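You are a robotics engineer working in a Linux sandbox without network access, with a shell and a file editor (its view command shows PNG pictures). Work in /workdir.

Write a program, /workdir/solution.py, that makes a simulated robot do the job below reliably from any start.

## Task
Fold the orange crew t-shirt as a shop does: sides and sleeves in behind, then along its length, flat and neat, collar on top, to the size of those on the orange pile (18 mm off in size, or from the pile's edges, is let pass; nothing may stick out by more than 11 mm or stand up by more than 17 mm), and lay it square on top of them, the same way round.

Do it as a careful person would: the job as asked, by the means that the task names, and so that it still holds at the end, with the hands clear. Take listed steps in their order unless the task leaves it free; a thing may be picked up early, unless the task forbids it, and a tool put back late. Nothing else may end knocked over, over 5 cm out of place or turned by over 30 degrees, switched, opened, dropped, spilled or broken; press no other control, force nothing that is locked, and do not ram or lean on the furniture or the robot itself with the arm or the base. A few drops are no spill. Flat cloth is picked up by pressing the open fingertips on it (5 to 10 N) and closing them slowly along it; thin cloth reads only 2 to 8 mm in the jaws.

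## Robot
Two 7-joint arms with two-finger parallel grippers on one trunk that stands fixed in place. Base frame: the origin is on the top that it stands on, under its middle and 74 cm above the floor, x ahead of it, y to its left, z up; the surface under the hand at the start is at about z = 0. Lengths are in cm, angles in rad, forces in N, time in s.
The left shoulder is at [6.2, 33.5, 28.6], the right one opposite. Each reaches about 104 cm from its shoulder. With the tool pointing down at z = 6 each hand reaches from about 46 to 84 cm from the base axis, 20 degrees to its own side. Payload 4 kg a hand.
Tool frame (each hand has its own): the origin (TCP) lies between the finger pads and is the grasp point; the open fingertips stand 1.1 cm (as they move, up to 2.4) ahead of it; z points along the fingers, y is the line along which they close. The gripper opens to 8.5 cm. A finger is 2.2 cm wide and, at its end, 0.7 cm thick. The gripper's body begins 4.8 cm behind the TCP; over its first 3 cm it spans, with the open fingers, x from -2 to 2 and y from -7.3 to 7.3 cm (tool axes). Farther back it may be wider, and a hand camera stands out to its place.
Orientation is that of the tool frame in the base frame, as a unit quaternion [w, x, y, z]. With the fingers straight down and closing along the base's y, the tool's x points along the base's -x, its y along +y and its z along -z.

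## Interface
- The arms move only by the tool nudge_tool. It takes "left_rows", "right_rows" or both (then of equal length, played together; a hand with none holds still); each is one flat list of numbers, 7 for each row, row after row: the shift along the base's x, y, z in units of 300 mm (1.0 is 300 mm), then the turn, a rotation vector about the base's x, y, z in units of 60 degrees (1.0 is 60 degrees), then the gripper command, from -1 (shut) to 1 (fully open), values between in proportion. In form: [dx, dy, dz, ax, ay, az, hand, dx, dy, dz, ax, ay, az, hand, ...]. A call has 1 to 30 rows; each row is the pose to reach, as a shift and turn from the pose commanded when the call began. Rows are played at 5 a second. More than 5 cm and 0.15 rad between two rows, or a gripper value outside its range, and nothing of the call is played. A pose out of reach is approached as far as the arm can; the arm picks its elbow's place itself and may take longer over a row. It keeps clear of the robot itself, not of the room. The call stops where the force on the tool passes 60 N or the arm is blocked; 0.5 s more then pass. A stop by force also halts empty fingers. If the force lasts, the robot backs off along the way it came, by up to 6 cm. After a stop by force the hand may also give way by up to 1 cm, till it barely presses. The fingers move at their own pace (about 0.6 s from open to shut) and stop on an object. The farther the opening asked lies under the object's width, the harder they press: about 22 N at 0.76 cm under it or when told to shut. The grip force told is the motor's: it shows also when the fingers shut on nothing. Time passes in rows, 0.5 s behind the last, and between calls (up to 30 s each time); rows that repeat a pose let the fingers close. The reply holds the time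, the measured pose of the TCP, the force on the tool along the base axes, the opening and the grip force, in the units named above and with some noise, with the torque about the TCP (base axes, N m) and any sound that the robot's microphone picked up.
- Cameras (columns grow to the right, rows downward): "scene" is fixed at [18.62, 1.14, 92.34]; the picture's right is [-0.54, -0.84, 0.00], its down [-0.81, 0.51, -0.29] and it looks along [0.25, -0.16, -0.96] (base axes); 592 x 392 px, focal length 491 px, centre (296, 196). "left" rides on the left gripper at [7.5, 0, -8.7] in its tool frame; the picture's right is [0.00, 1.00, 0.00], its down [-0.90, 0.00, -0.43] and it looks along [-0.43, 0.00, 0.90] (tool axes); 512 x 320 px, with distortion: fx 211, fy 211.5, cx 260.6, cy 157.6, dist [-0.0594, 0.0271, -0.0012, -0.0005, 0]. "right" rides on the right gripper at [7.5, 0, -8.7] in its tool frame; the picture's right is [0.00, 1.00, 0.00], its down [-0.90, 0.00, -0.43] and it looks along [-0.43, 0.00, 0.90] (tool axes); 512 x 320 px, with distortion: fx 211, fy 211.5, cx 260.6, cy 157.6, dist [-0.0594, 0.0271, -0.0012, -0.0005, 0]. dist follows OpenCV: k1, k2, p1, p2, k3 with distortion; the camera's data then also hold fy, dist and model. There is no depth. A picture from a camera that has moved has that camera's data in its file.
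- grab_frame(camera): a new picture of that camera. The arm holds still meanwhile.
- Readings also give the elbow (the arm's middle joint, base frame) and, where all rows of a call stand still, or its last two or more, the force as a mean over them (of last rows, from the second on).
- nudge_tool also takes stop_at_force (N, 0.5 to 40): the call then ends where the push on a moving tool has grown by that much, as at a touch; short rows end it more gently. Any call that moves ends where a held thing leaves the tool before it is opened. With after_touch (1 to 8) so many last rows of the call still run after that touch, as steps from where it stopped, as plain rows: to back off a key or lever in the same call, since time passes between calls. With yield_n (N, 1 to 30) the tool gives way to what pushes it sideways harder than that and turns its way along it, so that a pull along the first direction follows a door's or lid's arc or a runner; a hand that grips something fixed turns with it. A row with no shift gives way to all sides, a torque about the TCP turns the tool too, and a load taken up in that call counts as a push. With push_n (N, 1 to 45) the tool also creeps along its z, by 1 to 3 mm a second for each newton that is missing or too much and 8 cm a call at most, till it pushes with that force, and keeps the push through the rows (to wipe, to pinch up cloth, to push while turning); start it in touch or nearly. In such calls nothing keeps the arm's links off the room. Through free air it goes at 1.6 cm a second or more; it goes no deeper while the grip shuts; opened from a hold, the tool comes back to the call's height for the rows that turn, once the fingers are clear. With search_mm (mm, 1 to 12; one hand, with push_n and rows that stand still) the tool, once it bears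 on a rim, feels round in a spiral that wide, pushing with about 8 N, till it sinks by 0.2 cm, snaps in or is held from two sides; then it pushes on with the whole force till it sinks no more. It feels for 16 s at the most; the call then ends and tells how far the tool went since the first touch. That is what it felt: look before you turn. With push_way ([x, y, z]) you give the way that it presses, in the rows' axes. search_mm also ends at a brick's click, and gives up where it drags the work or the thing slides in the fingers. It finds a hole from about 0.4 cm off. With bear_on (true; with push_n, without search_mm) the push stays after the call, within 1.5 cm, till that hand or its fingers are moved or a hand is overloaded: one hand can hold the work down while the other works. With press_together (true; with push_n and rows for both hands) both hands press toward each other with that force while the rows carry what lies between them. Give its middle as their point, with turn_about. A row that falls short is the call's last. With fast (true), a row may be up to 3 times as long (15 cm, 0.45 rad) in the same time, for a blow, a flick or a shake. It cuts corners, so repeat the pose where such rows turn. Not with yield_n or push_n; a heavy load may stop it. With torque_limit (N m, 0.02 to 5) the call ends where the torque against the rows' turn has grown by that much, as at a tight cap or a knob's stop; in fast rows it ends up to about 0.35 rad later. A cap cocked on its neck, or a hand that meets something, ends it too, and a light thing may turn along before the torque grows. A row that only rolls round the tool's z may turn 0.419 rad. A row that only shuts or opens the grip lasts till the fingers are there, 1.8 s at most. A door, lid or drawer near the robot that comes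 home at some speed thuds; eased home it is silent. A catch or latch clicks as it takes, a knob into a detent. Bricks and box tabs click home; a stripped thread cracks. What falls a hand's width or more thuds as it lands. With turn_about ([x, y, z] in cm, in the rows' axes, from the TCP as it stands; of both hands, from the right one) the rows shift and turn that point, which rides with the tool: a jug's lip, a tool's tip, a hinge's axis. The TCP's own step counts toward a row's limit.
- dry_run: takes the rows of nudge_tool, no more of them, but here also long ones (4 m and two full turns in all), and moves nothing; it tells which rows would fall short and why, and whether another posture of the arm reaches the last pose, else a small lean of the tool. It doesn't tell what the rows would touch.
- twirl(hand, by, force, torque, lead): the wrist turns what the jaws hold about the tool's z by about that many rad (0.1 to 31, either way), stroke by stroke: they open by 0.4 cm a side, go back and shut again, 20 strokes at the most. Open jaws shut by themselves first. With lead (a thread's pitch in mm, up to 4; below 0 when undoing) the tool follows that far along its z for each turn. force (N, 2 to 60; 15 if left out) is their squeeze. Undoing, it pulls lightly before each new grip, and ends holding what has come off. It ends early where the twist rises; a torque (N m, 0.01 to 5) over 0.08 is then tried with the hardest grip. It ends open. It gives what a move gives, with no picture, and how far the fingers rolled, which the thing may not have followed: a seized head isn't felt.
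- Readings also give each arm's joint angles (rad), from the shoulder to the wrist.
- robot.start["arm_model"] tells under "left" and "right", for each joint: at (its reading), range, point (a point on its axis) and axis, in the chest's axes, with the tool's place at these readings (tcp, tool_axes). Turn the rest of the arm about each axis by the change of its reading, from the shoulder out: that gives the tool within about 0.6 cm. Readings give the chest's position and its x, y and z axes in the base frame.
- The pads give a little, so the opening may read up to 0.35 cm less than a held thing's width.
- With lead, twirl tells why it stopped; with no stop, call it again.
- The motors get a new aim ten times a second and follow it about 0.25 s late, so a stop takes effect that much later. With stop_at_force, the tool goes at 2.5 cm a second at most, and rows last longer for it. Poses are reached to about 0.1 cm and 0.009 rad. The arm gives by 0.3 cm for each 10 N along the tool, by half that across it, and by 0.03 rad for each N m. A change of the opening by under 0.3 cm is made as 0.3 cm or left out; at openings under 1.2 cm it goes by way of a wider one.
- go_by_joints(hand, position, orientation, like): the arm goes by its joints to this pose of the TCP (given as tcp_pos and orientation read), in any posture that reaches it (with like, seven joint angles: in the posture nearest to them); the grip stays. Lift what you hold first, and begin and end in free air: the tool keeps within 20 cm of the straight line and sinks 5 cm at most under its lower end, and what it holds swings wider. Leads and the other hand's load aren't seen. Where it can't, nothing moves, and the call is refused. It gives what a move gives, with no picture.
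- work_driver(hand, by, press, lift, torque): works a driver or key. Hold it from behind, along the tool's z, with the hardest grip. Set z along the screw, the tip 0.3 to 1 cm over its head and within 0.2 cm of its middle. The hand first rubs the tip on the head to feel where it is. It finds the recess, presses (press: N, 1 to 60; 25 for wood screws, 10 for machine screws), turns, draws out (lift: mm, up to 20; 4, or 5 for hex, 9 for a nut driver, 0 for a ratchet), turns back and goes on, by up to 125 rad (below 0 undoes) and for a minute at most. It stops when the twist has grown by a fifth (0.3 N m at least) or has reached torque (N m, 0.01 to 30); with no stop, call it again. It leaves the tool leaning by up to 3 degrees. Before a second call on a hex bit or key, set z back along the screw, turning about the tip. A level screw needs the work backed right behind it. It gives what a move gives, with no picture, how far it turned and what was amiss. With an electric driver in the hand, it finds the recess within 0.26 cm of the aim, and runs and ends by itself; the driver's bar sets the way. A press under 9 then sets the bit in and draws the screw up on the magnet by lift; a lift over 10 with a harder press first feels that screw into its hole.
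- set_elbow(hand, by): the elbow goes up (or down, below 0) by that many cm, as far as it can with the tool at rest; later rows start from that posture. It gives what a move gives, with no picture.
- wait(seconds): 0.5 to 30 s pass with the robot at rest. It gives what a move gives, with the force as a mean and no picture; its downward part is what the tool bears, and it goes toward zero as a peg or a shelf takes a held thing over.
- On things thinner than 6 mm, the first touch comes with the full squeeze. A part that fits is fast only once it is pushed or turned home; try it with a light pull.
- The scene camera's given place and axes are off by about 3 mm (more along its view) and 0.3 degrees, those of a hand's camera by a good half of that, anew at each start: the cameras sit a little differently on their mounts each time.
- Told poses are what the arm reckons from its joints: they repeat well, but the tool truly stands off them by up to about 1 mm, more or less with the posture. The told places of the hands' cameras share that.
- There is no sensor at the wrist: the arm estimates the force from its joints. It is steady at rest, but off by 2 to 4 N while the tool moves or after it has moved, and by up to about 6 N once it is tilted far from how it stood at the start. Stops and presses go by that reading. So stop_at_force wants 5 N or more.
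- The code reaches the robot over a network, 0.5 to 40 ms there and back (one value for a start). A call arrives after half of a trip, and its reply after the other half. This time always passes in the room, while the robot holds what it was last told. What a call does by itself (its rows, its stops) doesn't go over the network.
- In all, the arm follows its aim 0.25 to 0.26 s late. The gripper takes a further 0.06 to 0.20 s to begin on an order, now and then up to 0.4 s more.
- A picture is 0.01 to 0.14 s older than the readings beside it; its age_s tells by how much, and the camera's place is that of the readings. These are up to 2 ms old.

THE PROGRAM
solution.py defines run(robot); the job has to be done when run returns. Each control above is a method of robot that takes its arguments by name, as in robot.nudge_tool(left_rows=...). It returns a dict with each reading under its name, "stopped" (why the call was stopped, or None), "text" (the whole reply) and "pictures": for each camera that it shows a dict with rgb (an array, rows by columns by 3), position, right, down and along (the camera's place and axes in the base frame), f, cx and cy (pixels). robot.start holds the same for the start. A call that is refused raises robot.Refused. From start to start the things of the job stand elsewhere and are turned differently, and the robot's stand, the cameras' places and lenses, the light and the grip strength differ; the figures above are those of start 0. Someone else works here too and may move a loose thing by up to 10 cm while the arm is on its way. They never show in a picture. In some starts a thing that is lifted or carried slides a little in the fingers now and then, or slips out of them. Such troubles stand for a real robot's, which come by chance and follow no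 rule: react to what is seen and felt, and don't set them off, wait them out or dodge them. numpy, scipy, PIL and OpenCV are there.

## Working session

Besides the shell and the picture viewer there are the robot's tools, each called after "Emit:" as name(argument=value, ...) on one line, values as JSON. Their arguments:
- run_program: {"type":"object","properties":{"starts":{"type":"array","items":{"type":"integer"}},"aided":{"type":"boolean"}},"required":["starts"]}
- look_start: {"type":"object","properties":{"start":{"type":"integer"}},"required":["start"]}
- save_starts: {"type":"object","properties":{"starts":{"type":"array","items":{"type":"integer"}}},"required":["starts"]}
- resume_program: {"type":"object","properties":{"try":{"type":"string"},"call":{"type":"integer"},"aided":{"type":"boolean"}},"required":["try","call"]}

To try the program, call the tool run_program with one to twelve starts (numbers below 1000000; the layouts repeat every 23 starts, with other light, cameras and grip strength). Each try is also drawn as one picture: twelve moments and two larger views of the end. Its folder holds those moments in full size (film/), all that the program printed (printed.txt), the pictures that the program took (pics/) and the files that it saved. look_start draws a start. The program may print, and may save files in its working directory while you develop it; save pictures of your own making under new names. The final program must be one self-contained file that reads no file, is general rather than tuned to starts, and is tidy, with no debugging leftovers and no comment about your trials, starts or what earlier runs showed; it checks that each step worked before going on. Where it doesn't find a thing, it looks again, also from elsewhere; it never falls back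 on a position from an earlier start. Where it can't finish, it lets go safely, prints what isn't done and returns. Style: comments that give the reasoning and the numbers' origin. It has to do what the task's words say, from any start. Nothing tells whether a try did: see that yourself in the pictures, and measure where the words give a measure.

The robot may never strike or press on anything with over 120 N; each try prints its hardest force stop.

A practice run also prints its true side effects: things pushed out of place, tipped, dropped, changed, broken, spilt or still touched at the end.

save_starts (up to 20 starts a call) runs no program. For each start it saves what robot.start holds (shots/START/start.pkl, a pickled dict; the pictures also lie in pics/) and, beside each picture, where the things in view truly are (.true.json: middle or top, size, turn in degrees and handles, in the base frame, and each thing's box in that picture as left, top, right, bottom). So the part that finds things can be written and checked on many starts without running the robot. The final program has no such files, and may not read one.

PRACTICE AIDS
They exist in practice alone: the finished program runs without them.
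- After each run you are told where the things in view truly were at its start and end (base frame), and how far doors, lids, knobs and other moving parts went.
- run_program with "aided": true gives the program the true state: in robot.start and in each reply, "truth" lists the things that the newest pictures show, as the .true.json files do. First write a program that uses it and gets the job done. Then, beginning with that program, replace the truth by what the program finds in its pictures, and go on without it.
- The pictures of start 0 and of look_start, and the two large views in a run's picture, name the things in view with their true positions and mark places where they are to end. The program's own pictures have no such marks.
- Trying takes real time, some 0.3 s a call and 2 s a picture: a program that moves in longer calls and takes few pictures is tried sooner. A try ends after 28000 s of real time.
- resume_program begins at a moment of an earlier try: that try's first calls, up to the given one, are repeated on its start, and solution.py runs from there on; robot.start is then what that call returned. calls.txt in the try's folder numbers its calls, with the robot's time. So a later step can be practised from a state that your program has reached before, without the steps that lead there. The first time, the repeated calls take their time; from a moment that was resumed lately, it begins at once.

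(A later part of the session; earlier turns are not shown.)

```bash
cd /workdir; cat src/c_see.py src/d_bench.py
```

```text
# -------------------------------------------------------------------- seeing

CELL = 0.25                         # cm for each cell of a top view

# The log of red over green does not change with shade. Over the bare top's, the
# cloth's is higher by 0.43 and the floor's by up to 0.18; the print's is lower.
# With that, the log of green over blue rises 0.6 times as much for cloth and floor
# alike; the white print's falls short of this by 0.18, a blurred edge's by 0.07.
CLOTH_RED, YELLOW_FOR_RED, PRINT_PALE = 0.43, 0.6, 0.18

# Where a hand's own open fingers show in its camera (pixels), with a margin.
OWN_FINGERS = np.array([(0, 262), (45, 243), (118, 228), (160, 182), (196, 182), (198, 228),
                        (180, 290), (342, 290), (324, 228), (326, 182), (362, 182), (404, 228),
                        (477, 243), (512, 256), (512, 320), (0, 320)])


class Picture:
    """A camera's picture, with the parts that show the robot masked out."""

    def __init__(self, data, camera, spheres):
        self.data, self.camera, self.rgb = data, camera, data["rgb"]
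        self.eye = np.array(data["position"], float)
        logs = np.log(cv2.GaussianBlur(self.rgb.astype(np.float32), (0, 0), 0.7) + 4)
        self.redness = logs[..., 0] - logs[..., 1]
        self.yellowness = logs[..., 1] - logs[..., 2]
        self.clear = np.ones(self.redness.shape, np.uint8)
        if camera in HANDS:
            cv2.fillPoly(self.clear, [OWN_FINGERS], 0)
        ball = unit([v for v in itertools.product((-1, 0, 1), repeat=3) if any(v)])
        for hand, centres in spheres.items():
            count = len(ARM_RADII) if hand == camera else len(RADII)
            for i in range(count):
                pair = [i, max(i - 1, 0)] if i < len(ARM_RADII) else [i]
                self.clear[self.covered(np.concatenate([centres[k] + ball * (RADII[k] + 1.2) for k in pair]))] = 0

    def covered(self, points):
        """The pixels that the hull of some points covers."""
        u, v = self.project(points)
        pixels, mask = np.c_[u, v][u > -9000], np.zeros(self.clear.shape, np.uint8)
        if len(pixels) > 2:
            cv2.fillConvexPoly(mask, cv2.convexHull(np.round(pixels).astype(np.int32)), 1)
        return mask > 0

    def project(self, points):
        """Pixel columns and rows of points; far outside for those not in front."""
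        c = self.data
        d = np.asarray(points, float) - self.eye
        depth = d @ np.array(c["along"])
        x, y = (d @ np.array(c[axis]) / np.maximum(depth, 1e-3) for axis in ("right", "down"))
        r2 = x * x + y * y
        bad = (depth < 1.0) | (r2 > 4.0)
        k1, k2, p1, p2, k3 = c.get("dist", [0.0] * 5)
        r2 = np.minimum(r2, 4.0)
        k = 1 + r2 * (k1 + r2 * (k2 + r2 * k3))
        u = c["f"] * (x * k + 2 * p1 * x * y + p2 * (r2 + 2 * x * x)) + c["cx"]
        v = c.get("fy", c["f"]) * (y * k + p1 * (r2 + 2 * y * y) + 2 * p2 * x * y) + c["cy"]
        return np.where(bad, -1e4, u).astype(np.float32), np.where(bad, -1e4, v).astype(np.float32)

    def sample(self, points, *layers):
        """Whether a 2-D array of points is seen, and the layers' values there."""
        u, v = self.project(points)
        rows, columns = self.clear.shape
        seen = (u > 1) & (u < columns - 2) & (v > 1) & (v < rows - 2)
        seen &= cv2.remap(self.clear, u, v, cv2.INTER_NEAREST) > 0
        return (seen, *(cv2.remap(layer, u, v, cv2.INTER_LINEAR) for layer in layers))

    def coarseness(self, points):
        """How many cm of a level plane go on one pixel at these points."""
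        d = points - self.eye
        return np.abs(d @ np.array(self.data["along"])) ** 1.5 / np.sqrt(np.abs(d[..., 2])) / self.data["f"]


class Grid:
    """Cells on a level plane: rows go along x, columns along y."""

    def __init__(self, low, high, cell=CELL):
        self.low, self.cell = np.array(low, float), cell
        self.xy = np.stack(np.meshgrid(*(np.arange(a, b, cell) for a, b in zip(low, high)),
                                       indexing="ij"), -1)
        self.shape = self.xy.shape[:2]

    def points(self, z):
        return np.concatenate([self.xy, np.full((*self.shape, 1), z)], -1)

    def read(self, layer, xy, order=1):
        index = (np.asarray(xy) - self.low) / self.cell
        return ndimage.map_coordinates(layer, np.moveaxis(index.reshape(-1, 2), -1, 0), np.float32,
                                       order=order, mode="nearest").reshape(index.shape[:-1])

    def depth(self, mask):
        """Signed distance to a mask's rim in cm, positive inside."""
        inside, outside = (cv2.distanceTransform(m.astype(np.uint8), cv2.DIST_L2, 5) for m in (mask, ~mask))
        return np.clip(np.where(mask, inside - 0.5, 0.5 - outside) * self.cell, -200, 200)

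    def disc(self, radius):
        n = 2 * int(round(radius / self.cell)) + 1
        return cv2.getStructuringElement(cv2.MORPH_ELLIPSE, (n, n))

    def morph(self, mask, operation, radius):
        return cv2.morphologyEx(mask.astype(np.uint8), operation, self.disc(radius)) > 0

    def piece(self, mask, xy):
        """The connected part of a mask that lies nearest to a point."""
        labels = ndimage.label(mask)[0]
        return labels == labels.flat[np.where(mask, norm(self.xy - xy), np.inf).argmin()]

    def outline(self, mask):
        contours = cv2.findContours(mask.astype(np.uint8), cv2.RETR_EXTERNAL, cv2.CHAIN_APPROX_NONE)[0]
        return max(contours, key=len)[:, 0, ::-1] * self.cell + self.low


class TopView:
    """Pictures laid together on a level plane: which cells are known, which show
    cloth, and how much print. `ignore` gives the corners of a thing to leave out."""

    def __init__(self, pictures, bench, centre, half, z, ignore=None, cell=CELL):
        self.pictures, self.z = pictures, z
        self.grid = grid = Grid(centre - half, centre + half, cell)
        points = grid.points(z)
        layers = []
        for pic in pictures:
            seen, red, yellow, rgb = pic.sample(points, pic.redness, pic.yellowness, pic.rgb)
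            if ignore is not None:
                seen &= pic.sample(points, pic.covered(ignore).astype(np.float32))[1] < 0.5
            red, yellow = (layer - wood for layer, wood in zip((red, yellow), bench.wood_colour(pic)))
            red = np.where(rgb[..., 0] > 240, np.maximum(red, yellow / YELLOW_FOR_RED), red)    # red is overexposed
            pale = (YELLOW_FOR_RED * red - yellow) * (rgb[..., 1] > 0.7 * np.median(pic.rgb[..., 1]))
            # A slanting view is as bad as a coarse one: it shifts whatever stands up.
            slant = norm(points[..., :2] - pic.eye[:2]) / (pic.eye[2] - z)
            unsure = 0.0 if pic.camera in HANDS else 0.15       # the scene camera is the worse mounted
            layers.append((red, pale, np.where(seen, pic.coarseness(points) + 0.25 * slant + unsure, np.inf)))
        reds, pales, coarse = (np.array(layer) for layer in zip(*layers))
        best = coarse.min(0)
        self.known = np.isfinite(best)
        # Cloth is where all good views show it; that drops the sides of raised folds.
        self.red = np.where(self.known, np.where(coarse <= 1.25 * best, reds, np.inf).min(0), 0.0)
        self.on_top = bench.depth(grid.xy) > 0
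        orange = grid.morph(self.red > CLOTH_RED * np.where(self.on_top, 0.5, 0.7), cv2.MORPH_OPEN, 0.5)
        # The print makes pale holes and notches in the orange.
        red, pale = (np.take_along_axis(layer, coarse.argmin(0)[None], 0)[0] for layer in (reds, pales))
        pale = grid.morph(self.known & (pale > 0.65 * PRINT_PALE), cv2.MORPH_OPEN, 0.5) & (grid.depth(orange) > -5)
        printed = ndimage.binary_propagation(pale & grid.morph(orange, cv2.MORPH_CLOSE, 3.0), mask=pale)
        self.cloth = ndimage.binary_fill_holes(grid.morph(orange | printed, cv2.MORPH_CLOSE, 1.0)) & self.known
        inner = grid.morph(self.cloth, cv2.MORPH_ERODE, 1.0) & (grid.depth(printed) > -4)
        self.print = np.clip((0.7 - red / CLOTH_RED) / 0.5, 0, 1) * (inner | printed)


def view_ways(arm, target, height, long_way=None):
    """Ways (as in Rig.trial) for the hand's camera to have the target in the middle
    of the picture's clear upper part (15 degrees over its axis), from as nearly
    straight above as may be and with `long_way` across the picture."""
    out = arm.outward(target)
    ups = heading(bearing(out) + np.array([0, 30, -30, 60, -60]))
    if long_way is not None:
        ups = heading(bearing(long_way) + np.array([90, -90, 70, -70, 110, -110]))
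    ways = []
    for up, back, aside in itertools.product(ups, (0, 8, -8, 16, -16, 26, 38), (0, 10, -10, 20, -20)):
        eye = at(target - out * back + left_of(out) * aside, height)
        sight = unit(at(target) - eye)
        right = unit(np.cross(sight, at(up)))
        z = spin(right, CAMERA_PITCH - 15) @ sight
        r = np.column_stack([np.cross(right, z), right, z])
        skew = 0 if long_way is None else abs(up @ long_way)
        ways.append(((back ** 2 + aside ** 2) / 800 + 0.5 * skew, [(eye - r @ CAMERA_PLACE, r)], None))
    return ways


# ----------------------------------------------------------------- the bench

class Slab(Frame):
    """A folded shirt: its middle, the direction from its collar to its fold, its
    length and width, and the height of its top."""

    def __init__(self, centre, along, size, top):
        super().__init__(centre, along, left_of(along))
        self.centre, self.along, self.size, self.top = self.origin, self.first, np.array(size), top

    def distance(self, xy):
        """How far points lie outside the rectangle; negative inside."""
        d = np.abs(self.local(xy)) - self.size / 2
        return norm(np.maximum(d, 0)) + np.minimum(d.max(-1), 0)

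    def corners(self, margin=0.0):
        return self.world(np.array([(1, 1), (1, -1), (-1, -1), (-1, 1)]) * (self.size / 2 + margin))

    def box(self, margin):
        return np.array([at(xy, z) for xy in self.corners(margin) for z in (0.0, self.top)])


class Bench:
    """What is known of the top that the robot stands on: its front edge, the walls
    round it, what stands on it, and the pile."""

    def __init__(self, rig):
        self.rig, self.pile = rig, None
        self.grid = Grid((-50, -100), (120, 130), 1.0)
        self.bare = np.zeros(self.grid.shape, bool)
        self.seen = np.zeros(self.grid.shape, bool)
        self.steps = []
        self.columns = np.array([arm.shoulder[:2] for arm in rig.arms.values()])
        self.start_spheres = np.concatenate([rig.spheres(h)[0] for h in HANDS])
        self.colours = {}

    def depth(self, xy):
        """Distance in from the front edge."""
        return self.offset - xy @ self.normal

    def wood_colour(self, pic):
        """The bare top's redness and yellowness in a picture; where too little of it
        shows, those last seen by that camera."""
        seen, red, yellow = pic.sample(self.grid.points(0), pic.redness, pic.yellowness)
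        seen &= (self.depth(self.grid.xy) > 2) & (self.depth(self.grid.xy) < 65)
        if pic.camera in self.colours:
            known = self.colours[pic.camera]
            seen &= (np.abs(red - known[0]) < 0.15) & (yellow > known[1] - 0.15)
        if seen.sum() > 150:
            self.colours[pic.camera] = np.median(red[seen]), np.median(yellow[seen])
        return self.colours.get(pic.camera, (0.22, 0.34))      # the usual figures for this wood

    def find_edge(self, pictures):
        """The front edge is the longest straight line with the redder floor beyond it."""
        grid = Grid((-20, -90), (110, 110), 0.5)
        for pic in pictures:
            seen, red = pic.sample(grid.points(0), pic.redness)
            plain = ndimage.binary_erosion(seen & (np.abs(red - np.median(red[seen])) < 0.3), iterations=4)
            slope = np.stack([ndimage.gaussian_filter(red, 1.5, order=o) for o in ((1, 0), (0, 1))], -1) / grid.cell
            steep = plain & (norm(slope) > 0.02)
            self.steps.append(np.c_[grid.xy[steep], slope[steep]])
        steps = np.concatenate(self.steps)
        xy, slope, lines = steps[:, :2], steps[:, 2:], []
        for normal in heading(np.arange(-85, 85, 0.5)):
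            votes = np.clip(slope @ normal, -0.08, 0.08) * (np.abs(unit(slope) @ normal) > 0.9)
            bins = np.arange(0, 90, 0.25) + (self.columns @ normal).max()
            tally = ndimage.gaussian_filter1d(np.histogram(xy @ normal, bins, weights=votes)[0], 2)
            lines.append((tally.max(), bins[tally.argmax()] + 0.125, normal))
        _, self.offset, self.normal = max(lines, key=lambda line: line[0])
        self.along = left_of(self.normal)

    def learn(self, pictures):
        """Add pictures to the map of the top."""
        grid = self.grid
        on_top = self.depth(grid.xy) > 0
        for pic in pictures:
            seen, red, yellow = pic.sample(grid.points(0), pic.redness, pic.yellowness)
            red, yellow = (layer - wood for layer, wood in zip((red, yellow), self.wood_colour(pic)))
            # Walls and things are greyer or bluer than wood; cloth lies on wood.
            cloth = ndimage.binary_fill_holes(grid.morph(seen & (red > 0.1), cv2.MORPH_CLOSE, 2))
            bare = seen & on_top & (((np.abs(red) < 0.1) & (yellow > -0.09)) | cloth)
            self.bare |= grid.morph(bare, cv2.MORPH_OPEN, 2)
            self.seen |= seen & on_top
        # A wall is taken to stand just behind the farthest bare top seen that way, or
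        # behind the arms as they stood at first, and 13 cm or more from a shoulder.
        self.rig.walls = []
        taken = grid.morph(self.seen & ~grid.morph(self.bare, cv2.MORPH_CLOSE, 2), cv2.MORPH_OPEN, 2)
        for normal in (-self.normal, self.along, -self.along):
            offset = max(np.sort(grid.xy[self.bare] @ normal)[-40] - 1, (self.columns @ normal).max() + 13,
                         (self.start_spheres[:, :2] @ normal + np.tile(RADII, 2)).max() + 2)
            self.rig.walls.append((normal, offset))
            taken |= grid.xy @ normal > offset
        for foot in (*self.columns, (0.0, 0.0)):
            taken |= norm(grid.xy - foot) < 6.0
        self.clearance = grid.depth(~taken)

    def clear(self, xy):
        """Distance from whatever stands on the top, the pile apart."""
        return self.grid.read(self.clearance, xy)

    def room(self, xy):
        """Distance from anything that is not bare top."""
        room = np.minimum(self.depth(xy), self.clear(xy))
        return room if self.pile is None else np.minimum(room, self.pile.distance(xy))

    def fence(self, xy):
        """Distance from the line of the columns and the mast. Cloth that is taken across
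        that line catches on them."""
        column, half = self.columns.max(0), np.abs(xy)[..., 1:] * [0, 1] + xy[..., :1] * [1, 0]
        return norm(half - column * np.clip(half @ column / (column @ column), 0, 1)[..., None]) - 6.0

    def cramp(self, xy):
        """A price for cloth that lies on points (the last axis but one). Lying partly
        on the pile or hanging over the edge is less bad than meeting a column; with
        a quarter over the edge it may slide to the floor."""
        over, clear = np.clip(-self.depth(xy) / 3, 0, 1).mean(-1), np.minimum(self.clear(xy), self.fence(xy))
        return (short(clear, 1.0).max(-1) / 5 + 3 * (clear < 0).mean(-1)
                + 2 * over + (over / 0.15) ** 4 + 6 * np.clip(1 - self.pile.distance(xy) / 2, 0, 1).mean(-1))


# A shirt of the pile as it shows from above, in its own axes: its size, and the
# print's bar and emblem as (from, to, half width).
SLAB_SIZE = np.array([23.6, 21.0])
SLAB_PRINT = ((7.0, 9.3, 6.0, 1.0), (-1.2, 6.1, 3.7, 0.45))


def print_pattern(uv):
    """How much print a folded shirt shows at points of its own."""
    return sum(share * np.clip(np.minimum(np.minimum(uv[..., 0] - a, b - uv[..., 0]),
                                          half - np.abs(uv[..., 1])) + 0.5, 0, 1)
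               for a, b, half, share in SLAB_PRINT)


def find_print(view, where):
    """The frame (as a Slab's) in which the print's pattern best matches the print that
    shows within a mask, and their correlation."""
    grid, uv = view.grid, Grid((-4, -9), (12, 9), 0.5).xy.reshape(-1, 2)
    shown, pattern = ndimage.gaussian_filter(view.print * where, 0.5 / grid.cell), print_pattern(uv)
    middle = np.average(grid.xy.reshape(-1, 2), 0, shown.ravel() + 1e-9)
    weight = np.average(uv, 0, pattern)

    def frame(pose):
        return facing(middle + pose[:2] - turned(weight, pose[2]), pose[2])

    def mismatch(pose):
        values = grid.read(shown, frame(pose).world(uv))
        return -unit(values - values.mean()) @ unit(pattern - pattern.mean())

    first = min((np.array([0.0, 0.0, turn]) for turn in range(0, 360, 10)), key=mismatch)
    best = optimize.minimize(mismatch, first, method="Nelder-Mead", options={
        "initial_simplex": first + np.diag([1, 1, 5, 0])[:, :3], "xatol": 0.02})
    return frame(best.x), -best.fun


def find_slab(view, near=None, within=np.inf):
    """The place in a view that looks most like a folded shirt, and how much so
    (1 at best): cloth within the rectangle, none round it, the print in its place."""
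    grid, step = view.grid, int(round(1.0 / view.grid.cell))
    cloth, printed = (cv2.blur(layer.astype(np.float32), (step, step))[::step, ::step]
                      for layer in (view.known * (2.0 * view.cloth - 1), view.print))
    xy = grid.xy[::step, ::step]
    kernel = Grid((-20, -20), (21, 21), 1.0).xy
    allowed = np.ones(cloth.shape, bool) if near is None else norm(xy - near) < within
    best = (-np.inf, None)
    for along in heading(np.arange(0, 360, 6)):
        slab = Slab((0, 0), along, SLAB_SIZE, view.z)
        d, pattern = slab.distance(kernel), print_pattern(slab.local(kernel))
        inside, ring = d < -0.5, (d > 0.5) & (d < 3)
        shape = 0.3 * inside / inside.sum() - 0.2 * ring / ring.sum()
        pattern = (pattern - pattern[inside].mean()) * inside
        score = sum(cv2.filter2D(layer, -1, weights.astype(np.float32), borderType=cv2.BORDER_CONSTANT)
                    for layer, weights in ((cloth, shape), (printed, 0.5 * pattern / (pattern ** 2).sum())))
        k = np.unravel_index(np.where(allowed, score, -np.inf).argmax(), score.shape)
        if score[k] > best[0]:
            best = (score[k], Slab(xy[k], along, SLAB_SIZE, view.z))
    return best[1], best[0]


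def fit_slab(view, slab):
    """Fit the rectangle to the cloth's outline: its sides give the direction, and
    the outer tenth of the outline on each side gives that side's place."""
    body = view.grid.morph(view.cloth | (slab.distance(view.grid.xy) < -2.5), cv2.MORPH_OPEN, 0.5)
    rim = view.grid.outline(view.grid.piece(body, slab.centre))
    rim = rim[(np.abs(slab.distance(rim)) < 3.5) & (view.grid.read(view.grid.depth(view.known), rim) > 1)]
    for _ in range(3):
        uv = slab.local(rim)
        slopes, bounds = [], np.zeros((2, 2))
        for axis, sign in itertools.product((0, 1), (-1, 1)):
            side = uv[(sign * uv[:, axis] > slab.size[axis] / 2 - 3.5)
                      & (np.abs(uv[:, 1 - axis]) < slab.size[1 - axis] / 2 - 3)]
            if len(side) < 6 / view.grid.cell:
                bounds[axis, (sign + 1) // 2] = np.nan
                continue
            bounds[axis, (sign + 1) // 2] = sign * (np.percentile(sign * side[:, axis], 90) + view.grid.cell / 2)
            if (axis, sign) != (0, -1):             # the collar's end is not straight
                slopes.append(np.polyfit(side[:, 1 - axis], side[:, axis], 1)[0] * (1 if axis else -1))
        for axis in (0, 1):                         # a hidden side is taken from its opposite
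            low, high = bounds[axis]
            if np.isnan(low) or np.isnan(high):
                middle = np.nan_to_num(np.fmax(low + slab.size[axis] / 2, high - slab.size[axis] / 2))
                bounds[axis] = middle + slab.size[axis] * np.array([-0.5, 0.5])
        along = turned(slab.along, np.degrees(np.mean(slopes)) if slopes else 0.0)
        slab = Slab(slab.world(bounds.mean(1)), along, bounds[:, 1] - bounds[:, 0], slab.top)
    return slab


def print_height(pictures, slab):
    """The height at which two pictures from different places agree on the print."""
    uv = Grid((-3, -8), (11, 8)).xy
    heights, agreement = np.arange(1.0, 12.0, 0.2), []
    for z in heights:
        points = np.concatenate([slab.world(uv), np.full((*uv.shape[:2], 1), z)], -1)
        (seen_a, a), (seen_b, b) = (pic.sample(points, pic.redness) for pic in pictures)
        both = seen_a & seen_b
        agreement.append(np.corrcoef(a[both], b[both])[0, 1] if both.mean() > 0.5 else -1)
    return heights[np.argmax(agreement)], max(agreement)
```

```bash
cd /workdir; cat src/e_shirt.py; sed -n 1,260p src/f_hands.py
```

```text
# ----------------------------------------------------------------- the shirt

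# The shirt as measured lying flat: u runs from the hem to the collar, v across.
HEM, ARMPIT, TIP, SEAM, NECK = np.array([(0, 17.7), (31, 17.25), (38.4, 26.5), (43.3, 14.5), (47.7, 5.6)])
HALF_OUTLINE = np.array([HEM, ARMPIT, (30.8, 21.1), TIP, SEAM, NECK, (46.8, 2.5)])
OUTLINE = np.concatenate([HALF_OUTLINE, HALF_OUTLINE[::-1] * [1, -1]])
MIRROR = np.array([1.0, -1.0])
SLEEVE_TOP = np.array([42.0, 17.7])         # on its upper edge, in line with the shirt's side
DIAGONAL = norm(TIP - HEM * MIRROR)
LENGTH = NECK[0]
SLAB_MIDDLE = 36.4              # where the pile's shirts have their middle, going by the print
HALF_WIDTH = 10.1               # with both sides folded in; the last fold spreads it to the pile's
STRIP = np.array([(0, 1), (LENGTH, 1), (LENGTH, -1), (0, -1)]) * [1, HALF_WIDTH]


def along_rim(polygon, step=1.0):
    """Points at even steps round a polygon."""
    closed = np.concatenate([polygon, polygon[:1]])
    way = np.r_[0, np.cumsum(norm(np.diff(closed, axis=0)))]
    return np.column_stack([np.interp(np.arange(0, way[-1], step), way, c) for c in closed.T])


def inside(polygon, points):
    """Signed distance of points to a polygon's rim, positive inside."""
    contour = polygon.astype(np.float32)
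    return np.array([cv2.pointPolygonTest(contour, (float(x), float(y)), True)
                     for x, y in points.reshape(-1, 2)]).reshape(points.shape[:-1])


def spread_over(polygon, step=6.0):
    """Points evenly over a polygon, with its corners."""
    points = Grid(polygon.min(0) + 1, polygon.max(0), step).xy.reshape(-1, 2)
    return np.concatenate([points[inside(polygon, points) > 0], polygon])


def shirt_in(frames, first, second):
    """The shirt's own frame, where it trails behind two held points of its +v side."""
    t = unit(first - second)
    own = Frame((first + second) / 2, t, -left_of(t))
    return Frame(frames.world(own.local(np.zeros(2))), *(frames.way(np.array([own.first[k], own.second[k]])) for k in (0, 1)))


class Cloth:
    """The shirt in a view: its cells and its rim. For each point of the rim: whether it
    is a true edge on the bare top, and the way that points out of the cloth."""
    STEP = 0.5                  # between the rim's points

    def __init__(self, view, bench):
        self.view, grid = view, view.grid
        cloth = view.cloth & (bench.depth(grid.xy) > -4)
        by_pile = bench.pile.distance(grid.xy)
        # Cloth on both sides of the pile may be one piece that lies across it.
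        labels, count = ndimage.label(cloth | (~view.known & (by_pile < 5)))
        areas = np.bincount(labels[cloth], minlength=count + 1) * grid.cell ** 2
        self.area = areas.max()
        if self.area < 100:             # even a tight heap covers twice that
            raise Trouble("the shirt is not in sight")
        self.mask = cloth & (labels == areas.argmax())
        self.mask &= grid.morph(grid.morph(self.mask, cv2.MORPH_OPEN, 1.0), cv2.MORPH_DILATE, 4.0)
        self.cells = grid.xy[self.mask]
        self.centre = self.cells.mean(0)
        self.depth = grid.depth(self.mask)
        self.sure = view.known & (bench.depth(grid.xy) > 0.5)
        self.sure[[0, -1]] = self.sure[:, [0, -1]] = False
        self.rim = rim = along_rim(ndimage.gaussian_filter1d(grid.outline(self.mask), 1.5, 0, mode="wrap"), self.STEP)
        self.true_edge = grid.read(grid.depth(self.sure), rim) > 0.7
        self.unseen = (~self.true_edge & (bench.depth(rim) > 2) & (bench.pile.distance(rim) > 5)).sum() * self.STEP
        # Within 4 cm of an edge point: where the cloth's weight lies, and its share,
        # which is a half on a straight edge and a quarter at a square corner.
        disc = grid.disc(4.0).astype(np.float32)
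        self.share, *middle = (grid.read(cv2.filter2D((self.mask * layer).astype(np.float32), -1, disc / disc.sum()), rim)
                               for layer in (1.0, grid.xy[..., 0], grid.xy[..., 1]))
        self.out = unit(rim - np.column_stack(middle) / self.share[:, None])
        self.corners = np.flatnonzero((self.share == ndimage.minimum_filter1d(self.share, 11, mode="wrap"))
                                      & (self.share < 0.44) & self.true_edge)
        self.print_area = (view.print * self.mask).sum() * grid.cell ** 2
        # A whole print lying flat covers 60 cm2 and correlates with its pattern by 0.9.
        self.print_frame, match = find_print(view, self.mask)
        self.shirt = None
        if self.print_area > 42 and match > 0.85:
            self.shirt = facing(self.print_frame.world((SLAB_MIDDLE, 0)), bearing(-self.print_frame.first))

    def nearest(self, xy):
        """The rim's point that lies nearest to a place, corners preferred."""
        return (norm(self.rim - xy) + 15 * self.share).argmin()

    def gap(self, xy):
        """How far points (the last axis but one) lie off the cloth's edge, on average."""
        grid = self.view.grid
        return np.where(grid.read(self.sure.astype(np.float32), xy) > 0.5, np.abs(grid.read(self.depth, xy)), 1.5).mean(-1)

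    def flanks(self):
        """Stretches of the rim that look like the shirt's side: from the hem's corner by the
        armpit's notch to the sleeve's tip, and on along the shoulder. Each comes as its
        unlikeness and the rim's points at the tip, 9.5 cm beyond it, and at the hem's corner."""
        rim, share, count, found = self.rim, self.share, len(self.rim), []
        hollow = dot(np.roll(rim, 6, 0) + np.roll(rim, -6, 0) - 2 * rim, self.out)
        notches = np.flatnonzero((hollow == ndimage.maximum_filter1d(hollow, 15, mode="wrap")) & (hollow > 1.2))
        for armpit, way in itertools.product(notches, (1, -1)):
            options = []
            for hem, tip in itertools.permutations(self.corners, 2):
                side, sleeve = (way * steps % count * self.STEP for steps in (armpit - hem, tip - armpit))
                if not (18 < side < 38 and 7 < sleeve < 20):
                    continue
                first = unit(rim[armpit] - rim[hem])
                frame = Frame((0, 0), first, left_of(first) * np.sign(left_of(first) @ self.out[armpit]))
                frame.origin = rim[armpit] - frame.way(ARMPIT)
                beyond = (tip + way * int(9.5 / self.STEP)) % count
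                shorter = frame.local(rim[hem])[0]      # pleats shorten the side; nothing lengthens it
                off = [shorter / (5 if shorter > 0 else 2), (side - ARMPIT[0] + shorter) / 2,
                       norm(frame.local(rim[tip]) - TIP) / 4, norm(frame.local(rim[beyond]) - SLEEVE_TOP) / 4,
                       *short(0.27, share[[hem, tip]]) / 0.08]
                options.append((norm(np.array(off)), (tip, beyond, hem)))
            found += sorted(options)[:1]
        return sorted(found)

    def fit_corner(self, shirt):
        """Fit the flat shirt's hem and side to the cloth round their corner, from a frame
        on. Returns the new frame and the gap that is left within 10 cm of the corner."""
        grid, rim = self.view.grid, along_rim(OUTLINE)
        away = norm(rim - HEM)
        weights, sure = np.exp(-(away / 14) ** 2), self.sure.astype(np.float32)

        def misfit(change):
            xy = shirt.moved(HEM, change[:2], change[2]).world(rim)
            return weights * grid.read(self.depth, xy) * grid.read(sure, xy)

        def slopes(change):     # over steps that are longer than a cell's grain
            return np.column_stack([(misfit(change + step) - misfit(change - step)) / 0.4 for step in 0.2 * np.eye(3)])

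        first = np.r_[self.rim[self.nearest(shirt.world(HEM))] - shirt.world(HEM), 0.0]
        change = optimize.least_squares(misfit, first, slopes, loss="cauchy", f_scale=0.6, x_scale=[1, 1, 2]).x
        fitted = shirt.moved(HEM, change[:2], change[2])
        return fitted, self.gap(fitted.world(rim[away < 11])) + short(6.0, norm(change[:2])) + short(20.0, abs(change[2]))

    def fit_shoulder(self, shirt):
        """The like for the shoulder; the print tells all but how far up it lies."""
        rim = along_rim(OUTLINE)
        shifts = np.arange(-2.5, 1.6, 0.2)[:, None] * [1, 0]
        gaps = [self.gap(shirt.world(rim[(rim[:, 0] > 40) & (np.abs(rim[:, 1] - 8) < 7)] + shift)) for shift in shifts]
        return Frame(shirt.world(shifts[np.argmin(gaps)]), shirt.first, shirt.second), min(gaps)

    def sides(self, frame, places):
        """Where the cloth begins and ends along the frame's second axis, at places on its first."""
        u, v = frame.local(self.cells).T
        rows = [v[np.abs(u - place) < 0.5] for place in places]
        return np.array([(row.min(), row.max()) if len(row) else (0.0, 0.0) for row in rows])

    def strip(self):
        """The frame of a shirt with its sides folded in, its length and its sides."""
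        _, size, degrees = cv2.minAreaRect(self.rim.astype(np.float32))
        first = heading(degrees + 90 * (size[1] > size[0]))
        first *= np.sign((self.print_frame.origin - self.centre) @ first) or 1
        frame = Frame(self.centre, first, left_of(first))
        for _ in range(2):
            hem, neck = np.percentile(frame.local(self.cells)[:, 0], [0.3, 99.9])
            places = hem + np.arange(2.0, 39.0)
            slope, offset = np.polyfit(places - hem, self.sides(frame, places).mean(1), 1)
            first = unit(frame.way((1, slope)))
            frame = Frame(frame.world((hem, offset)), first, left_of(first))
        return frame, neck - hem, self.sides(frame, np.arange(2.0, 43.0))


# ------------------------------------------------------------ handling cloth

HOVER = 9.0                     # fingertips over the cloth before a pinch


class Hold:
    """A pinch at a point of the cloth's edge, `out` pointing off the cloth.

    Without `across`, one fingertip is set down `bite` inside the edge and stays
    there, while the other sweeps the edge up against it. With it, both are set
    down `bite` inside and close along that direction, raising a small ridge.
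    `swings` are turns of the closing line that do as well, `splays` leans that keep
    two hands apart, `support` the height of what the cloth lies on."""

    def __init__(self, point, out, bite=3.0, opening=5.0, across=None, swings=(0,), splays=((0, 0),), support=0.0):
        self.point, self.out, self.across = np.array(point), unit(out), across
        self.bite, self.opening, self.swings, self.splays, self.support = bite, opening, swings, np.array(splays, float), support

    def closing(self, swing):
        return turned(self.out if self.across is None else self.across, swing)

    def spots(self, swing):
        """The middle between the fingertips when they touch down, and when shut."""
        if self.across is not None:
            return (self.point - self.out * self.bite,) * 2
        shut = self.point - self.closing(swing) * (self.bite - 0.2)
        return shut + self.closing(swing) * (self.opening / 2 - 0.2), shut

    def fingers(self, swing):
        """Where the two fingertips touch down."""
        return self.spots(swing)[0] + np.outer((1, -1), self.closing(swing)) * (self.opening / 2 + 0.4)

    def placed(self, frame):
        """This hold, given in a frame, as it is on the top."""
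        return Hold(frame.world(self.point), frame.way(self.out), self.bite, self.opening,
                    None if self.across is None else frame.way(self.across),
                    [swing * frame.handedness() for swing in self.swings], frame.way(self.splays), self.support)


def turn_price(degrees):
    """For turning the line between two hands that hold the shirt."""
    return (degrees / 100) ** 4


def drawn_out(hang, draw):
    """The stops (as in Lay) that draw out a shirt which hangs down by `hang`. Its far end
    stays where it touches if the hands sink no faster than they go on. What a short
    draw leaves is let down in a fold at the end."""
    top = hang + 4
    low = max(top - draw, 4.5)
    return [(draw * (1 - f), top + (low - top) * f, 24 * f) for f in (0.0, 0.3, 0.65, 1.0)] + [(0.0, 3.3, 30)]


def doubled_under(hang, draw):
    """The stops that lay only the nearest `draw` cm flat; the rest goes under it."""
    return [(draw - 15, hang + 4, 0), (draw, draw, 0), (draw - 4, draw - 2, 0), (0.4 * draw, 0.5 * draw, 14), (0.0, 3.3, 28)]


class Lay:
    """A kind of lay, and its price at every place on the bench.

    In a lay the shirt is lifted by one hold, or two that are `span` apart when taut,
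    until it hangs free; then it is drawn down onto the top so that it trails out flat
    behind the hands. It ends in a frame: the origin between the hands, the first axis
    toward the first hold, the second along the cloth.

    `paths` are (stops, price), the stops being (place on the second axis, height,
    degrees by which the fingers trail). judge(frames, stops) prices
    how the shirt would lie."""
    TURNS = np.arange(0, 360, 10)

    def __init__(self, rig, bench, span, paths, judge):
        self.span, self.paths = span, [stops for stops, _ in paths]
        self.offsets = np.array([span / 2, -span / 2] if span else [0.0])
        xy = bench.grid.xy[::2, ::2].reshape(-1, 2)
        reach = np.sort([rig.reach(h, xy) for h in HANDS], 0)[len(self.offsets) - 1]
        xy = xy[(xy[:, 0] > 0) & (reach < 2) & (bench.room(xy) > 1)]
        place, turn, side = (v.ravel() for v in np.meshgrid(range(len(xy)), self.TURNS, (1, -1) if span else (1,)))
        frames = Frame(xy[place], heading(turn), left_of(heading(turn)) * side[:, None])
        frames = frames[(bench.room(self.hands_at(frames, 0.0)) > 1).all(1)]
        parts = []
        for k, (stops, extra) in enumerate(paths):
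            price = extra + self.hazard(bench, frames, stops)
            some = np.argsort(price)[:12000]
            parts.append((some, np.full(len(some), k), price[some] + judge(frames[some], stops)))
        some, self.path, self.own = (np.concatenate(v) for v in zip(*parts))
        self.frames = frames[some]
        self.prices = {hands: self.own + np.concatenate([self.effort(rig, frames[part[0]], hands, stops)
                                                         for part, stops in zip(parts, self.paths)])
                       for hands in itertools.permutations(HANDS, len(self.offsets))}
        least = np.full((2, len(self.TURNS)), 9.0)
        np.minimum.at(least, self.index(self.frames), np.min(list(self.prices.values()), 0))
        self.least = (least[:, None] + turn_price(wrap(self.TURNS[:, None] - self.TURNS))).min(2) - least.min()

    def index(self, frames):
        return (frames.handedness() < 0).astype(int), np.round(bearing(frames.first) / 10).astype(int) % len(self.TURNS)

    def onward(self, frames):
        """What this kind of lay costs more than at best, for holds that lie along the
        first axis of the frames and are to end in a frame of the same handedness."""
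        return self.least[self.index(frames)]

    def blame(self, frame):
        """Raise the price round a frame in which the lay has failed."""
        near = (norm(self.frames.origin - frame.origin) < 10) & (dot(self.frames.second, frame.second) > 0.9)
        self.prices = {hands: price + 1.0 * near for hands, price in self.prices.items()}

    def hands_at(self, frames, place):
        return frames.world(np.c_[self.offsets, place + 0 * self.offsets])

    def hazard(self, bench, frames, stops):
        """A price for what the hanging cloth would brush, and for holding it out over the
        floor, where it would be lost if it slipped; a single hand must not do that."""
        places = [place for place, _, _ in stops]
        swept = frames.world(list(itertools.product(np.linspace(-0.5, 0.5, 5 if self.span else 2) * max(self.span, 10),
                                                    np.linspace(min(places), max(places), 6))))
        return ((short(np.minimum(bench.fence(swept), bench.clear(swept)).min(1), 6.0) / 5) ** 2
                + 2 * (bench.pile.distance(swept) < 0).mean(1)
                + (short(bench.pile.distance(self.hands_at(frames, 0.0)).min(1), 7.0) / 5) ** 2
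                + (short(bench.depth(self.hands_at(frames, places[0])).mean(1), 0.0 if self.span else 12.0) / 8) ** 2)

    def effort(self, rig, frames, hands, stops):
        """A rough price for the arms."""
        price = 0.0
        for (place, z, trail), weight in ((stops[0], 0.5), (stops[2], 0.5), (stops[-1], 1.0)):
            xy = self.hands_at(frames, place)
            for k, h in enumerate(hands):
                if z < 5 and self.span:
                    price = price + rig.reach(h, xy[:, k], -frames.second, 3.0, -trail)
                else:
                    price = price + weight * rig.reach(h, xy[:, k], None, z - 3, limit=min(36 + z, 72))
            if self.span:
                price = price + weight * rig.tangle({h: xy[:, k] for k, h in enumerate(hands)})
        return price


class Hands:
    """Looking at cloth, pinching it, and laying it down."""

    def __init__(self, robot):
        self.rig = Rig(robot)
        self.bench = Bench(self.rig)

    # Looking

    def pictures_of(self, centre, long_way, height=58.0, apart=12.0):
        """Pictures of a place from both hands, side by side over it; from one, where
        there is no room for both."""
        rig = self.rig
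        left = long_way * np.sign(long_way[1] + 1e-6) * apart
        plan = rig.rehearse({h: view_ways(rig.arms[h], centre + side * left, height, long_way)
                             for h, side in zip(HANDS, (1, -1))}, breadth=90)
        if plan is None:
            return [self.picture_of(centre, height, long_way)]
        rig.begin(plan)
        pictures = [rig.picture(h) for h in HANDS]
        self.bench.learn(pictures)
        return pictures

    def picture_of(self, centre, height, long_way=None, offset=None):
        """One hand's picture of a place, from straight above it or `offset` aside."""
        rig = self.rig

        def ways(i):
            found = view_ways(rig.arms[HANDS[i]], centre, height, long_way)
            if offset is not None:
                found = [(norm((p + r @ CAMERA_PLACE)[:2] - centre - offset) / 15, [(p, r)], None)
                         for _, [(p, r)], _ in found]
            return {HANDS[i]: found}

        i, plan = rig.choose([0.2 * rig.reach(h, centre) for h in HANDS], ways)
        rig.begin(plan)
        picture = rig.picture(HANDS[i])
        self.bench.learn([picture])
        return picture

    # Pinching

    def pinch_ways(self, hand, hold):
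        """The ways (as in Rig.trial) in which a hand can take a hold. The tool leans
        only about its closing line, so that both fingertips touch."""
        arm, ways = self.rig.arms[hand], []
        for swing, splay, flip in itertools.product(hold.swings, hold.splays, (1, -1)):
            closing, (spot, _) = hold.closing(swing), hold.spots(swing)
            if hold.support == 0 and self.bench.room(hold.fingers(swing)).min() < 0.7:
                continue
            side = left_of(closing)
            lean = arm.easy_lean(at(spot, hold.support + 2), side * (splay @ side), side, 36 - norm(splay) / 2)
            r = tool_down(closing * flip, lean)
            p = tips_at(at(spot, hold.support), r, hold.opening)
            ways.append(((abs(swing) + norm(lean)) / 150, [(p + UP * HOVER, r), (p, r)], (swing, flip, tuple(splay))))
        return ways

    def carry_pose(self, hand, p, closing, wish=(0.0, 0.0), way=None, limit=60):
        """The tool at p, leaning as little off `wish` as the arm's reach allows."""
        arm = self.rig.arms[hand]
        lean = arm.easy_lean(p, np.array(wish)) if way is None else arm.easy_lean(
            p, arm.easy_lean(p, np.array(wish), way, limit), None, 24)
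        return p, tool_down(closing, lean)

    def carry_ways(self, hand, hold, stops, way=None, pinches=None):
        """The ways to take a hold and carry it through stops: (place, turn, lean)."""
        return [(price, poses + [self.carry_pose(hand, p, turned(hold.closing(swing) * flip, turn),
                                                 turned(splay, turn) + lean, way) for p, turn, lean in stops],
                 (swing, flip, splay)) for price, poses, (swing, flip, splay) in pinches or self.pinch_ways(hand, hold)]

    def check_edge(self, hand, hold, leeway):
        """See from close above that the edge is still where it was, and aim at it anew."""
        picture = self.rig.picture(hand)
        steps = np.arange(-4.5, 4.6, 0.15)
        xy = hold.point + steps[:, None, None] * hold.out + np.linspace(-0.6, 0.6, 5)[:, None] * left_of(hold.out)
        seen, red = picture.sample(np.concatenate([xy, np.full((*xy.shape[:2], 1), 0.6)], -1), picture.redness)
        seen = seen.all(1)
        if seen[np.abs(steps) < 1.5].all():
            cloth = np.median(red, 1) - self.bench.wood_colour(picture)[0] > CLOTH_RED / 2
            edges = steps[:-1][cloth[:-1] & ~cloth[1:] & seen[:-1] & seen[1:]] + 0.075
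            if len(edges) == 0 or np.abs(edges).min() > leeway:
                raise Trouble("the cloth is no longer where it was seen")
            hold.point = hold.point + hold.out * edges[np.abs(edges).argmin()]

    def pinch(self, plan, leeway=3.0):
        """Take a plan's holds; those on an edge may have moved by `leeway`."""
        rig, holds = self.rig, plan.holds
        rig.begin(plan)
        for h, hold in holds.items():
            if hold.bite:
                self.check_edge(h, hold, leeway)
        down = {h: tips_at(at(hold.spots(plan.notes[h][0])[0], hold.support), rig.aim[h][1], hold.opening)
                for h, hold in holds.items()}
        rig.move({h: (down[h] + UP * 4, None, holds[h].opening) for h in holds} | {"rows": 3},
                 {h: (down[h] + UP * 1.2,) for h in holds}, {h: (down[h] + UP * 0.15,) for h in holds} | {"rows": 2})
        # The arm gives by 0.4 cm for 10 N: where it stands now is the cloth's level, and
        # 0.25 cm under that presses with 6 N. The tips grow longer as they close.
        rig.move({h: (tips_at(at(hold.spots(plan.notes[h][0])[1], hold.support + rig.pose(h)[0][2] - down[h][2] - 0.3),
                              rig.aim[h][1], 0.0), None, 0.0) for h, hold in holds.items()} | {"rows": 5})
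        self.check_grip(holds)

    def check_grip(self, hands):
        if any(self.rig.opening(h) < 0.12 for h in hands):      # cloth reads 0.2 cm or more
            raise Trouble("the fingers hold no cloth")

    def stretch(self, span):
        """Draw the hands apart until the cloth between them is taut, as is expected
        at about `span`: beyond that its pull grows by 1 to 2 N for each cm."""
        rig, slack = self.rig, np.inf
        way = unit(rig.aim["left"][0] - rig.aim["right"][0])
        while (apart := norm(rig.aim["left"][0] - rig.aim["right"][0])) < span + 7:
            step = 0.6 if apart > span - 4 else 1.2
            rig.move({h: (rig.aim[h][0] + way * side * step,) for h, side in zip(HANDS, (1, -1))})
            pull = (rig.force("right") - rig.force("left")) @ way / 2
            slack = min(slack, pull, 1.0)
            if pull > max(slack, -1.0) + 2.5:
                break
        self.check_grip(HANDS)
        return norm(rig.aim["left"][0] - rig.aim["right"][0])

    def let_go(self, legs):
        """Open a little while drawing off along the first leg, which leaves the cloth
```

```bash
cd /workdir; sed -n 261,460p src/f_hands.py
```

```text
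        lying flat; open fully on the way up."""
        rig = self.rig
        first, *rest = legs
        rig.withdraw({h: (rig.aim[h][0] + (p - rig.aim[h][0]) * 0.25, None, 4.0) for h, (p, r) in first.items()} | {"rows": 3},
                     first, *({h: (*pose, OPEN) for h, pose in leg.items()} for leg in rest))

    # Choosing places

    def home(self):
        """The roomiest place that both hands reach."""
        xy = self.bench.grid.xy[60:110, 60:140].reshape(-1, 2)
        price = short(self.bench.room(xy), 25) / 10 + sum(self.rig.reach(h, xy) for h in HANDS)
        return xy[(price + np.abs(xy[:, 1]) / 50).argmin()]

    def pinch_price(self, frames, *holds):
        """A rough price for taking holds (one or two) that are given in frames."""
        rig, prices, spots = self.rig, [], [frames.world(hold.spots(0)[1]) for hold in holds]
        for hands in itertools.permutations(HANDS, len(holds)):
            price = rig.tangle(dict(zip(hands, spots))) if len(holds) == 2 else 0.0
            for h, hold, spot in zip(hands, holds, spots):
                price = price + np.min([rig.reach(h, spot, frames.way(left_of(hold.closing(swing)))) + abs(swing) / 150
                                        for swing in hold.swings], 0)
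            prices.append(price)
        # Cloth seldom lies just as planned, so 3 cm of room are asked round the fingers.
        return np.min(prices, 0) + sum((short(self.bench.room(frames.world(hold.fingers(0))).min(-1), 3.0) / 2.5) ** 2
                                       for hold in holds)

    # Laying

    def plan_lay(self, holds, kind, extra=0.0):
        """The hands, the frame and the plan for a lay; `extra` is added to its frames' prices."""
        rig, frames, span, count = self.rig, kind.frames, kind.span, len(kind.own)
        start = np.array([hold.point for hold in holds])
        middle = start.mean(0)
        turn = wrap(bearing(frames.first) - bearing(start[0] - start[-1])) if span else np.zeros(count)
        # On the way to the first stop the cloth hangs under the hands and must pass the columns.
        there = frames.origin + frames.second * np.array([stops[0][0] for stops in kind.paths])[kind.path, None]
        extra = extra + turn_price(turn)
        for f in (0.25, 0.5, 0.75):
            line = heading(bearing(start[0] - start[-1]) + f * turn)[:, None] * np.linspace(-0.5, 0.5, 5)[:, None] * span
            extra = extra + short(self.bench.fence((middle + (there - middle) * f)[:, None] + line).min(1), 6.0) / 6
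        options, totals, traits = [], [], []
        for hands, price in kind.prices.items():
            pinches = {h: self.pinch_ways(h, hold) for h, hold in zip(hands, holds)}
            pinches = {h: list({way[2]: way for _, way, _, _ in rig.trial(h, ways)}.values()) for h, ways in pinches.items()}
            plan = rig.rehearse(pinches)
            if plan:
                options.append((hands, pinches))
                totals.append(price + extra + plan.cost / 2)
                traits.append(np.c_[frames.origin / 7, frames.first * 3, frames.second, np.full(count, len(options))])
        if not options:
            raise Trouble("the arms do not reach the holds")

        def build(index):
            (hands, pinches), i = options[index // count], index % count
            frame, built = frames[i], {}
            (b, z, _), *rest = kind.paths[kind.path[i]]
            # The fingers trail at the end, so that what they hold lies down forward.
            rest += [(-4, rest[-1][1] + 1.5, rest[-1][2]), (-4, 14, rest[-1][2] / 2)]
            for h, hold, a in zip(hands, holds, kind.offsets):
                # Until it is stretched the cloth keeps the slack that it had.
                near = np.sign(a) * (norm(hold.spots(0)[1] - middle) - 0.7)
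                between = (middle + frame.world((0, b))) / 2 + turned(unit(hold.point - middle), turn[i] / 2) * abs(near)
                stops = [(at(hold.spots(0)[1], 10), 0, 0), (at(between, 0.7 * z), turn[i] / 2, 0), (at(frame.world((near, b)), z), turn[i], 0)]
                stops += [(at(frame.world((a, place)), height), turn[i], frame.second * trail) for place, height, trail in rest]
                if not span:        # a single hand turns along with its arm
                    out = rig.arms[h].outward
                    stops = [(p, wrap(bearing(out(p)) - bearing(out(hold.point))), 0) for p, _, _ in stops]
                built[h] = self.carry_ways(h, hold, stops, frame.second if span else None, pinches[h])
            return built

        index, plan = rig.choose(np.concatenate(totals), build, np.concatenate(traits))
        frame = frames[index % count]
        self.note("lay", options[index // count][0], frame.origin, round(bearing(frame.first)), round(bearing(-frame.second)), kind.paths[kind.path[index % count]][0][0], round(plan.cost, 2), np.concatenate(totals)[index], kind.own[index % count], plan)
        plan.holds, plan.frame, plan.kind = dict(zip(options[index // count][0], holds)), frame, kind
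        return plan

    def lay(self, plan):
        """Lift the shirt by a plan's holds and lay it."""
        rig, span = self.rig, plan.kind.span
        self.pinch(plan)
        try:
            rig.move(plan.leg(2), plan.leg(3), plan.leg(4))
            self.check_grip(plan.holds)
            wider = at(plan.frame.first) * (self.stretch(span) - 1.2 - span) / 2 if span else 0.0
            legs = [{h: (plan.poses[h][k][0] + wider * sign, plan.poses[h][k][1]) for h, sign in zip(plan.holds, (1, -1))}
                    for k in range(5, len(plan))]
            rig.move(*legs[:-2])
            self.check_grip(plan.holds)
            self.let_go(legs[-2:])
        except Trouble:
            plan.kind.blame(plan.frame)
            raise

    def plan_carry(self, holds, paths, way=None):
        """The plan for carrying holds through their stops."""
        orders = list(itertools.permutations(HANDS, len(holds)))
        i, plan = self.rig.choose([0.0, 0.0], lambda i: {
            h: self.carry_ways(h, hold, stops, way) for h, hold, stops in zip(orders[i], holds, paths)})
        plan.holds = dict(zip(orders[i], holds))
        return plan

    # Sliding

    def slide_room(self, xy):
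        """The least room round an outline that is slid; it may hang 3 cm over the top's edge."""
        bench = self.bench
        return np.min([bench.clear(xy), bench.pile.distance(xy) - 1, bench.depth(xy) + 4], 0).min(-1)

    def slide_price(self, starts, goals, pivot, outline):
        """A price for straight slides between frames, and for what the outline would meet."""
        shift, turn = goals.world(pivot) - starts.world(pivot), wrap(bearing(goals.first) - bearing(starts.first))
        rooms = np.array([self.slide_room(starts.moved(pivot, shift * f, turn * f).world(outline)) for f in np.linspace(0, 1, 7)])
        return norm(shift) / 150 + turn_price(1.3 * turn) + short(rooms, np.minimum(rooms[[0, -1]].min(0), 1.0)).sum(0) / 2

    def plan_slide(self, now, spots, outline, goals, prices):
        """The plan for pressing the open fingertips on spots of a folded shirt and sliding
        it over the top into one of some frames. Spots and outline are in its frame."""
        rig, pivot = self.rig, np.mean(spots, 0)
        shift, turn = goals.world(pivot) - now.world(pivot), wrap(bearing(goals.first) - bearing(now.first))
        price = prices + self.slide_price(now, goals, pivot, outline)
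        orders, totals = list(itertools.permutations(HANDS, len(spots))), []
        for hands in orders:
            totals.append(price.copy())
            for frames in (now, goals):
                places = {h: frames.world(spot) for h, spot in zip(hands, spots)}
                totals[-1] += sum(rig.reach(h, xy, limit=30.0) for h, xy in places.items()) / 2
                totals[-1] += rig.tangle(places) / 2 if len(spots) == 2 else 0.0

        def build(index):
            built, i = {}, index % len(price)
            for h, spot in zip(orders[index // len(price)], spots):
                built[h] = []
                for way in [(0, 1), (0, -1), (1, 0), (-1, 0)]:
                    poses = []
                    for f in (0.0, 0.5, 1.0):
                        frame = now.moved(pivot, shift[i] * f, turn[i] * f)
                        p, closing = at(frame.world(spot)), frame.way(way)
                        r = tool_down(closing, rig.arms[h].easy_lean(p + UP * 2, way=left_of(closing), limit=36))
                        poses.append((tips_at(p, r, OPEN), r))
                    lifted = [(p + UP * HOVER, r) for p, r in poses]
                    built[h].append((0.2 * abs(way[0]), lifted[:1] + poses + lifted[-1:], None))
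            return built

        traits = np.concatenate([np.c_[shift / 7, turn / 15, np.full(len(turn), k)] for k in range(2)])
        index, plan = rig.choose(np.concatenate(totals), build, traits)
        plan.frame = goals[index % len(price)]
        self.note("slide", orders[index // len(price)], shift[index % len(price)], turn[index % len(price)], plan.cost, prices[index % len(price)], plan)
        return plan

    def slide(self, plan):
        rig = self.rig
        rig.begin(plan)
        heights = self.press(plan.leg(1), 3.0, 5.0)
        rig.withdraw(*({h: (p + UP * heights[h], r) for h, (p, r) in plan.leg(k).items()} | {"step": 1.3} for k in (2, 3)), plan.leg(4))

    def press(self, poses, clear, force):
        """Lower the fingertips from `clear` over poses until they press with a force.
        Returns how far over the poses they have stayed."""
        rig, heights, unloaded = self.rig, dict.fromkeys(poses, clear), None
        while True:
            rig.withdraw({h: (p + UP * heights[h], r) for h, (p, r) in poses.items()})
            unloaded = unloaded or {h: rig.force(h)[2] for h in poses}
            going = [h for h in poses if rig.force(h)[2] - unloaded[h] < force and heights[h] > -0.2]
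            if not going:
                return heights
            for h in going:
                heights[h] -= 0.6 if heights[h] > 1.6 else 0.25

    def make_safe(self):
        """After a step went wrong: put down on the top what is still held, open the
        hands and raise them."""
        rig = self.rig
        rig.aim = {h: rig.pose(h) for h in HANDS}
        for h in HANDS:
            if rig.grip[h] < OPEN and rig.opening(h) < 0.12:
                rig.play({h: (rig.aim[h][0] + UP * 2, None, OPEN), "rows": 3})
        holding = [h for h in HANDS if rig.opening(h) < 3.0]
        if holding:
            middle = np.mean([rig.aim[h][0] for h in holding], 0)
            if middle[2] > 12:
                shift = self.home() - middle[:2]
                for z in (middle[2], 9.0):
                    rig.play({h: self.carry_pose(h, at(rig.aim[h][0][:2] + shift, z), rig.aim[h][1][:2, 1]) for h in holding})
                    shift = np.zeros(2)
        for h in HANDS:
            p = rig.aim[h][0]
            if rig.opening(h) < OPEN - 0.5:
                rig.play({h: (p + UP * 0.5, None, OPEN), "rows": 4})
            if p[2] < 15:
                rig.play({h: self.carry_pose(h, at(p, 16), rig.aim[h][1][:2, 1])})

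    def note(self, *words):
        pass
```

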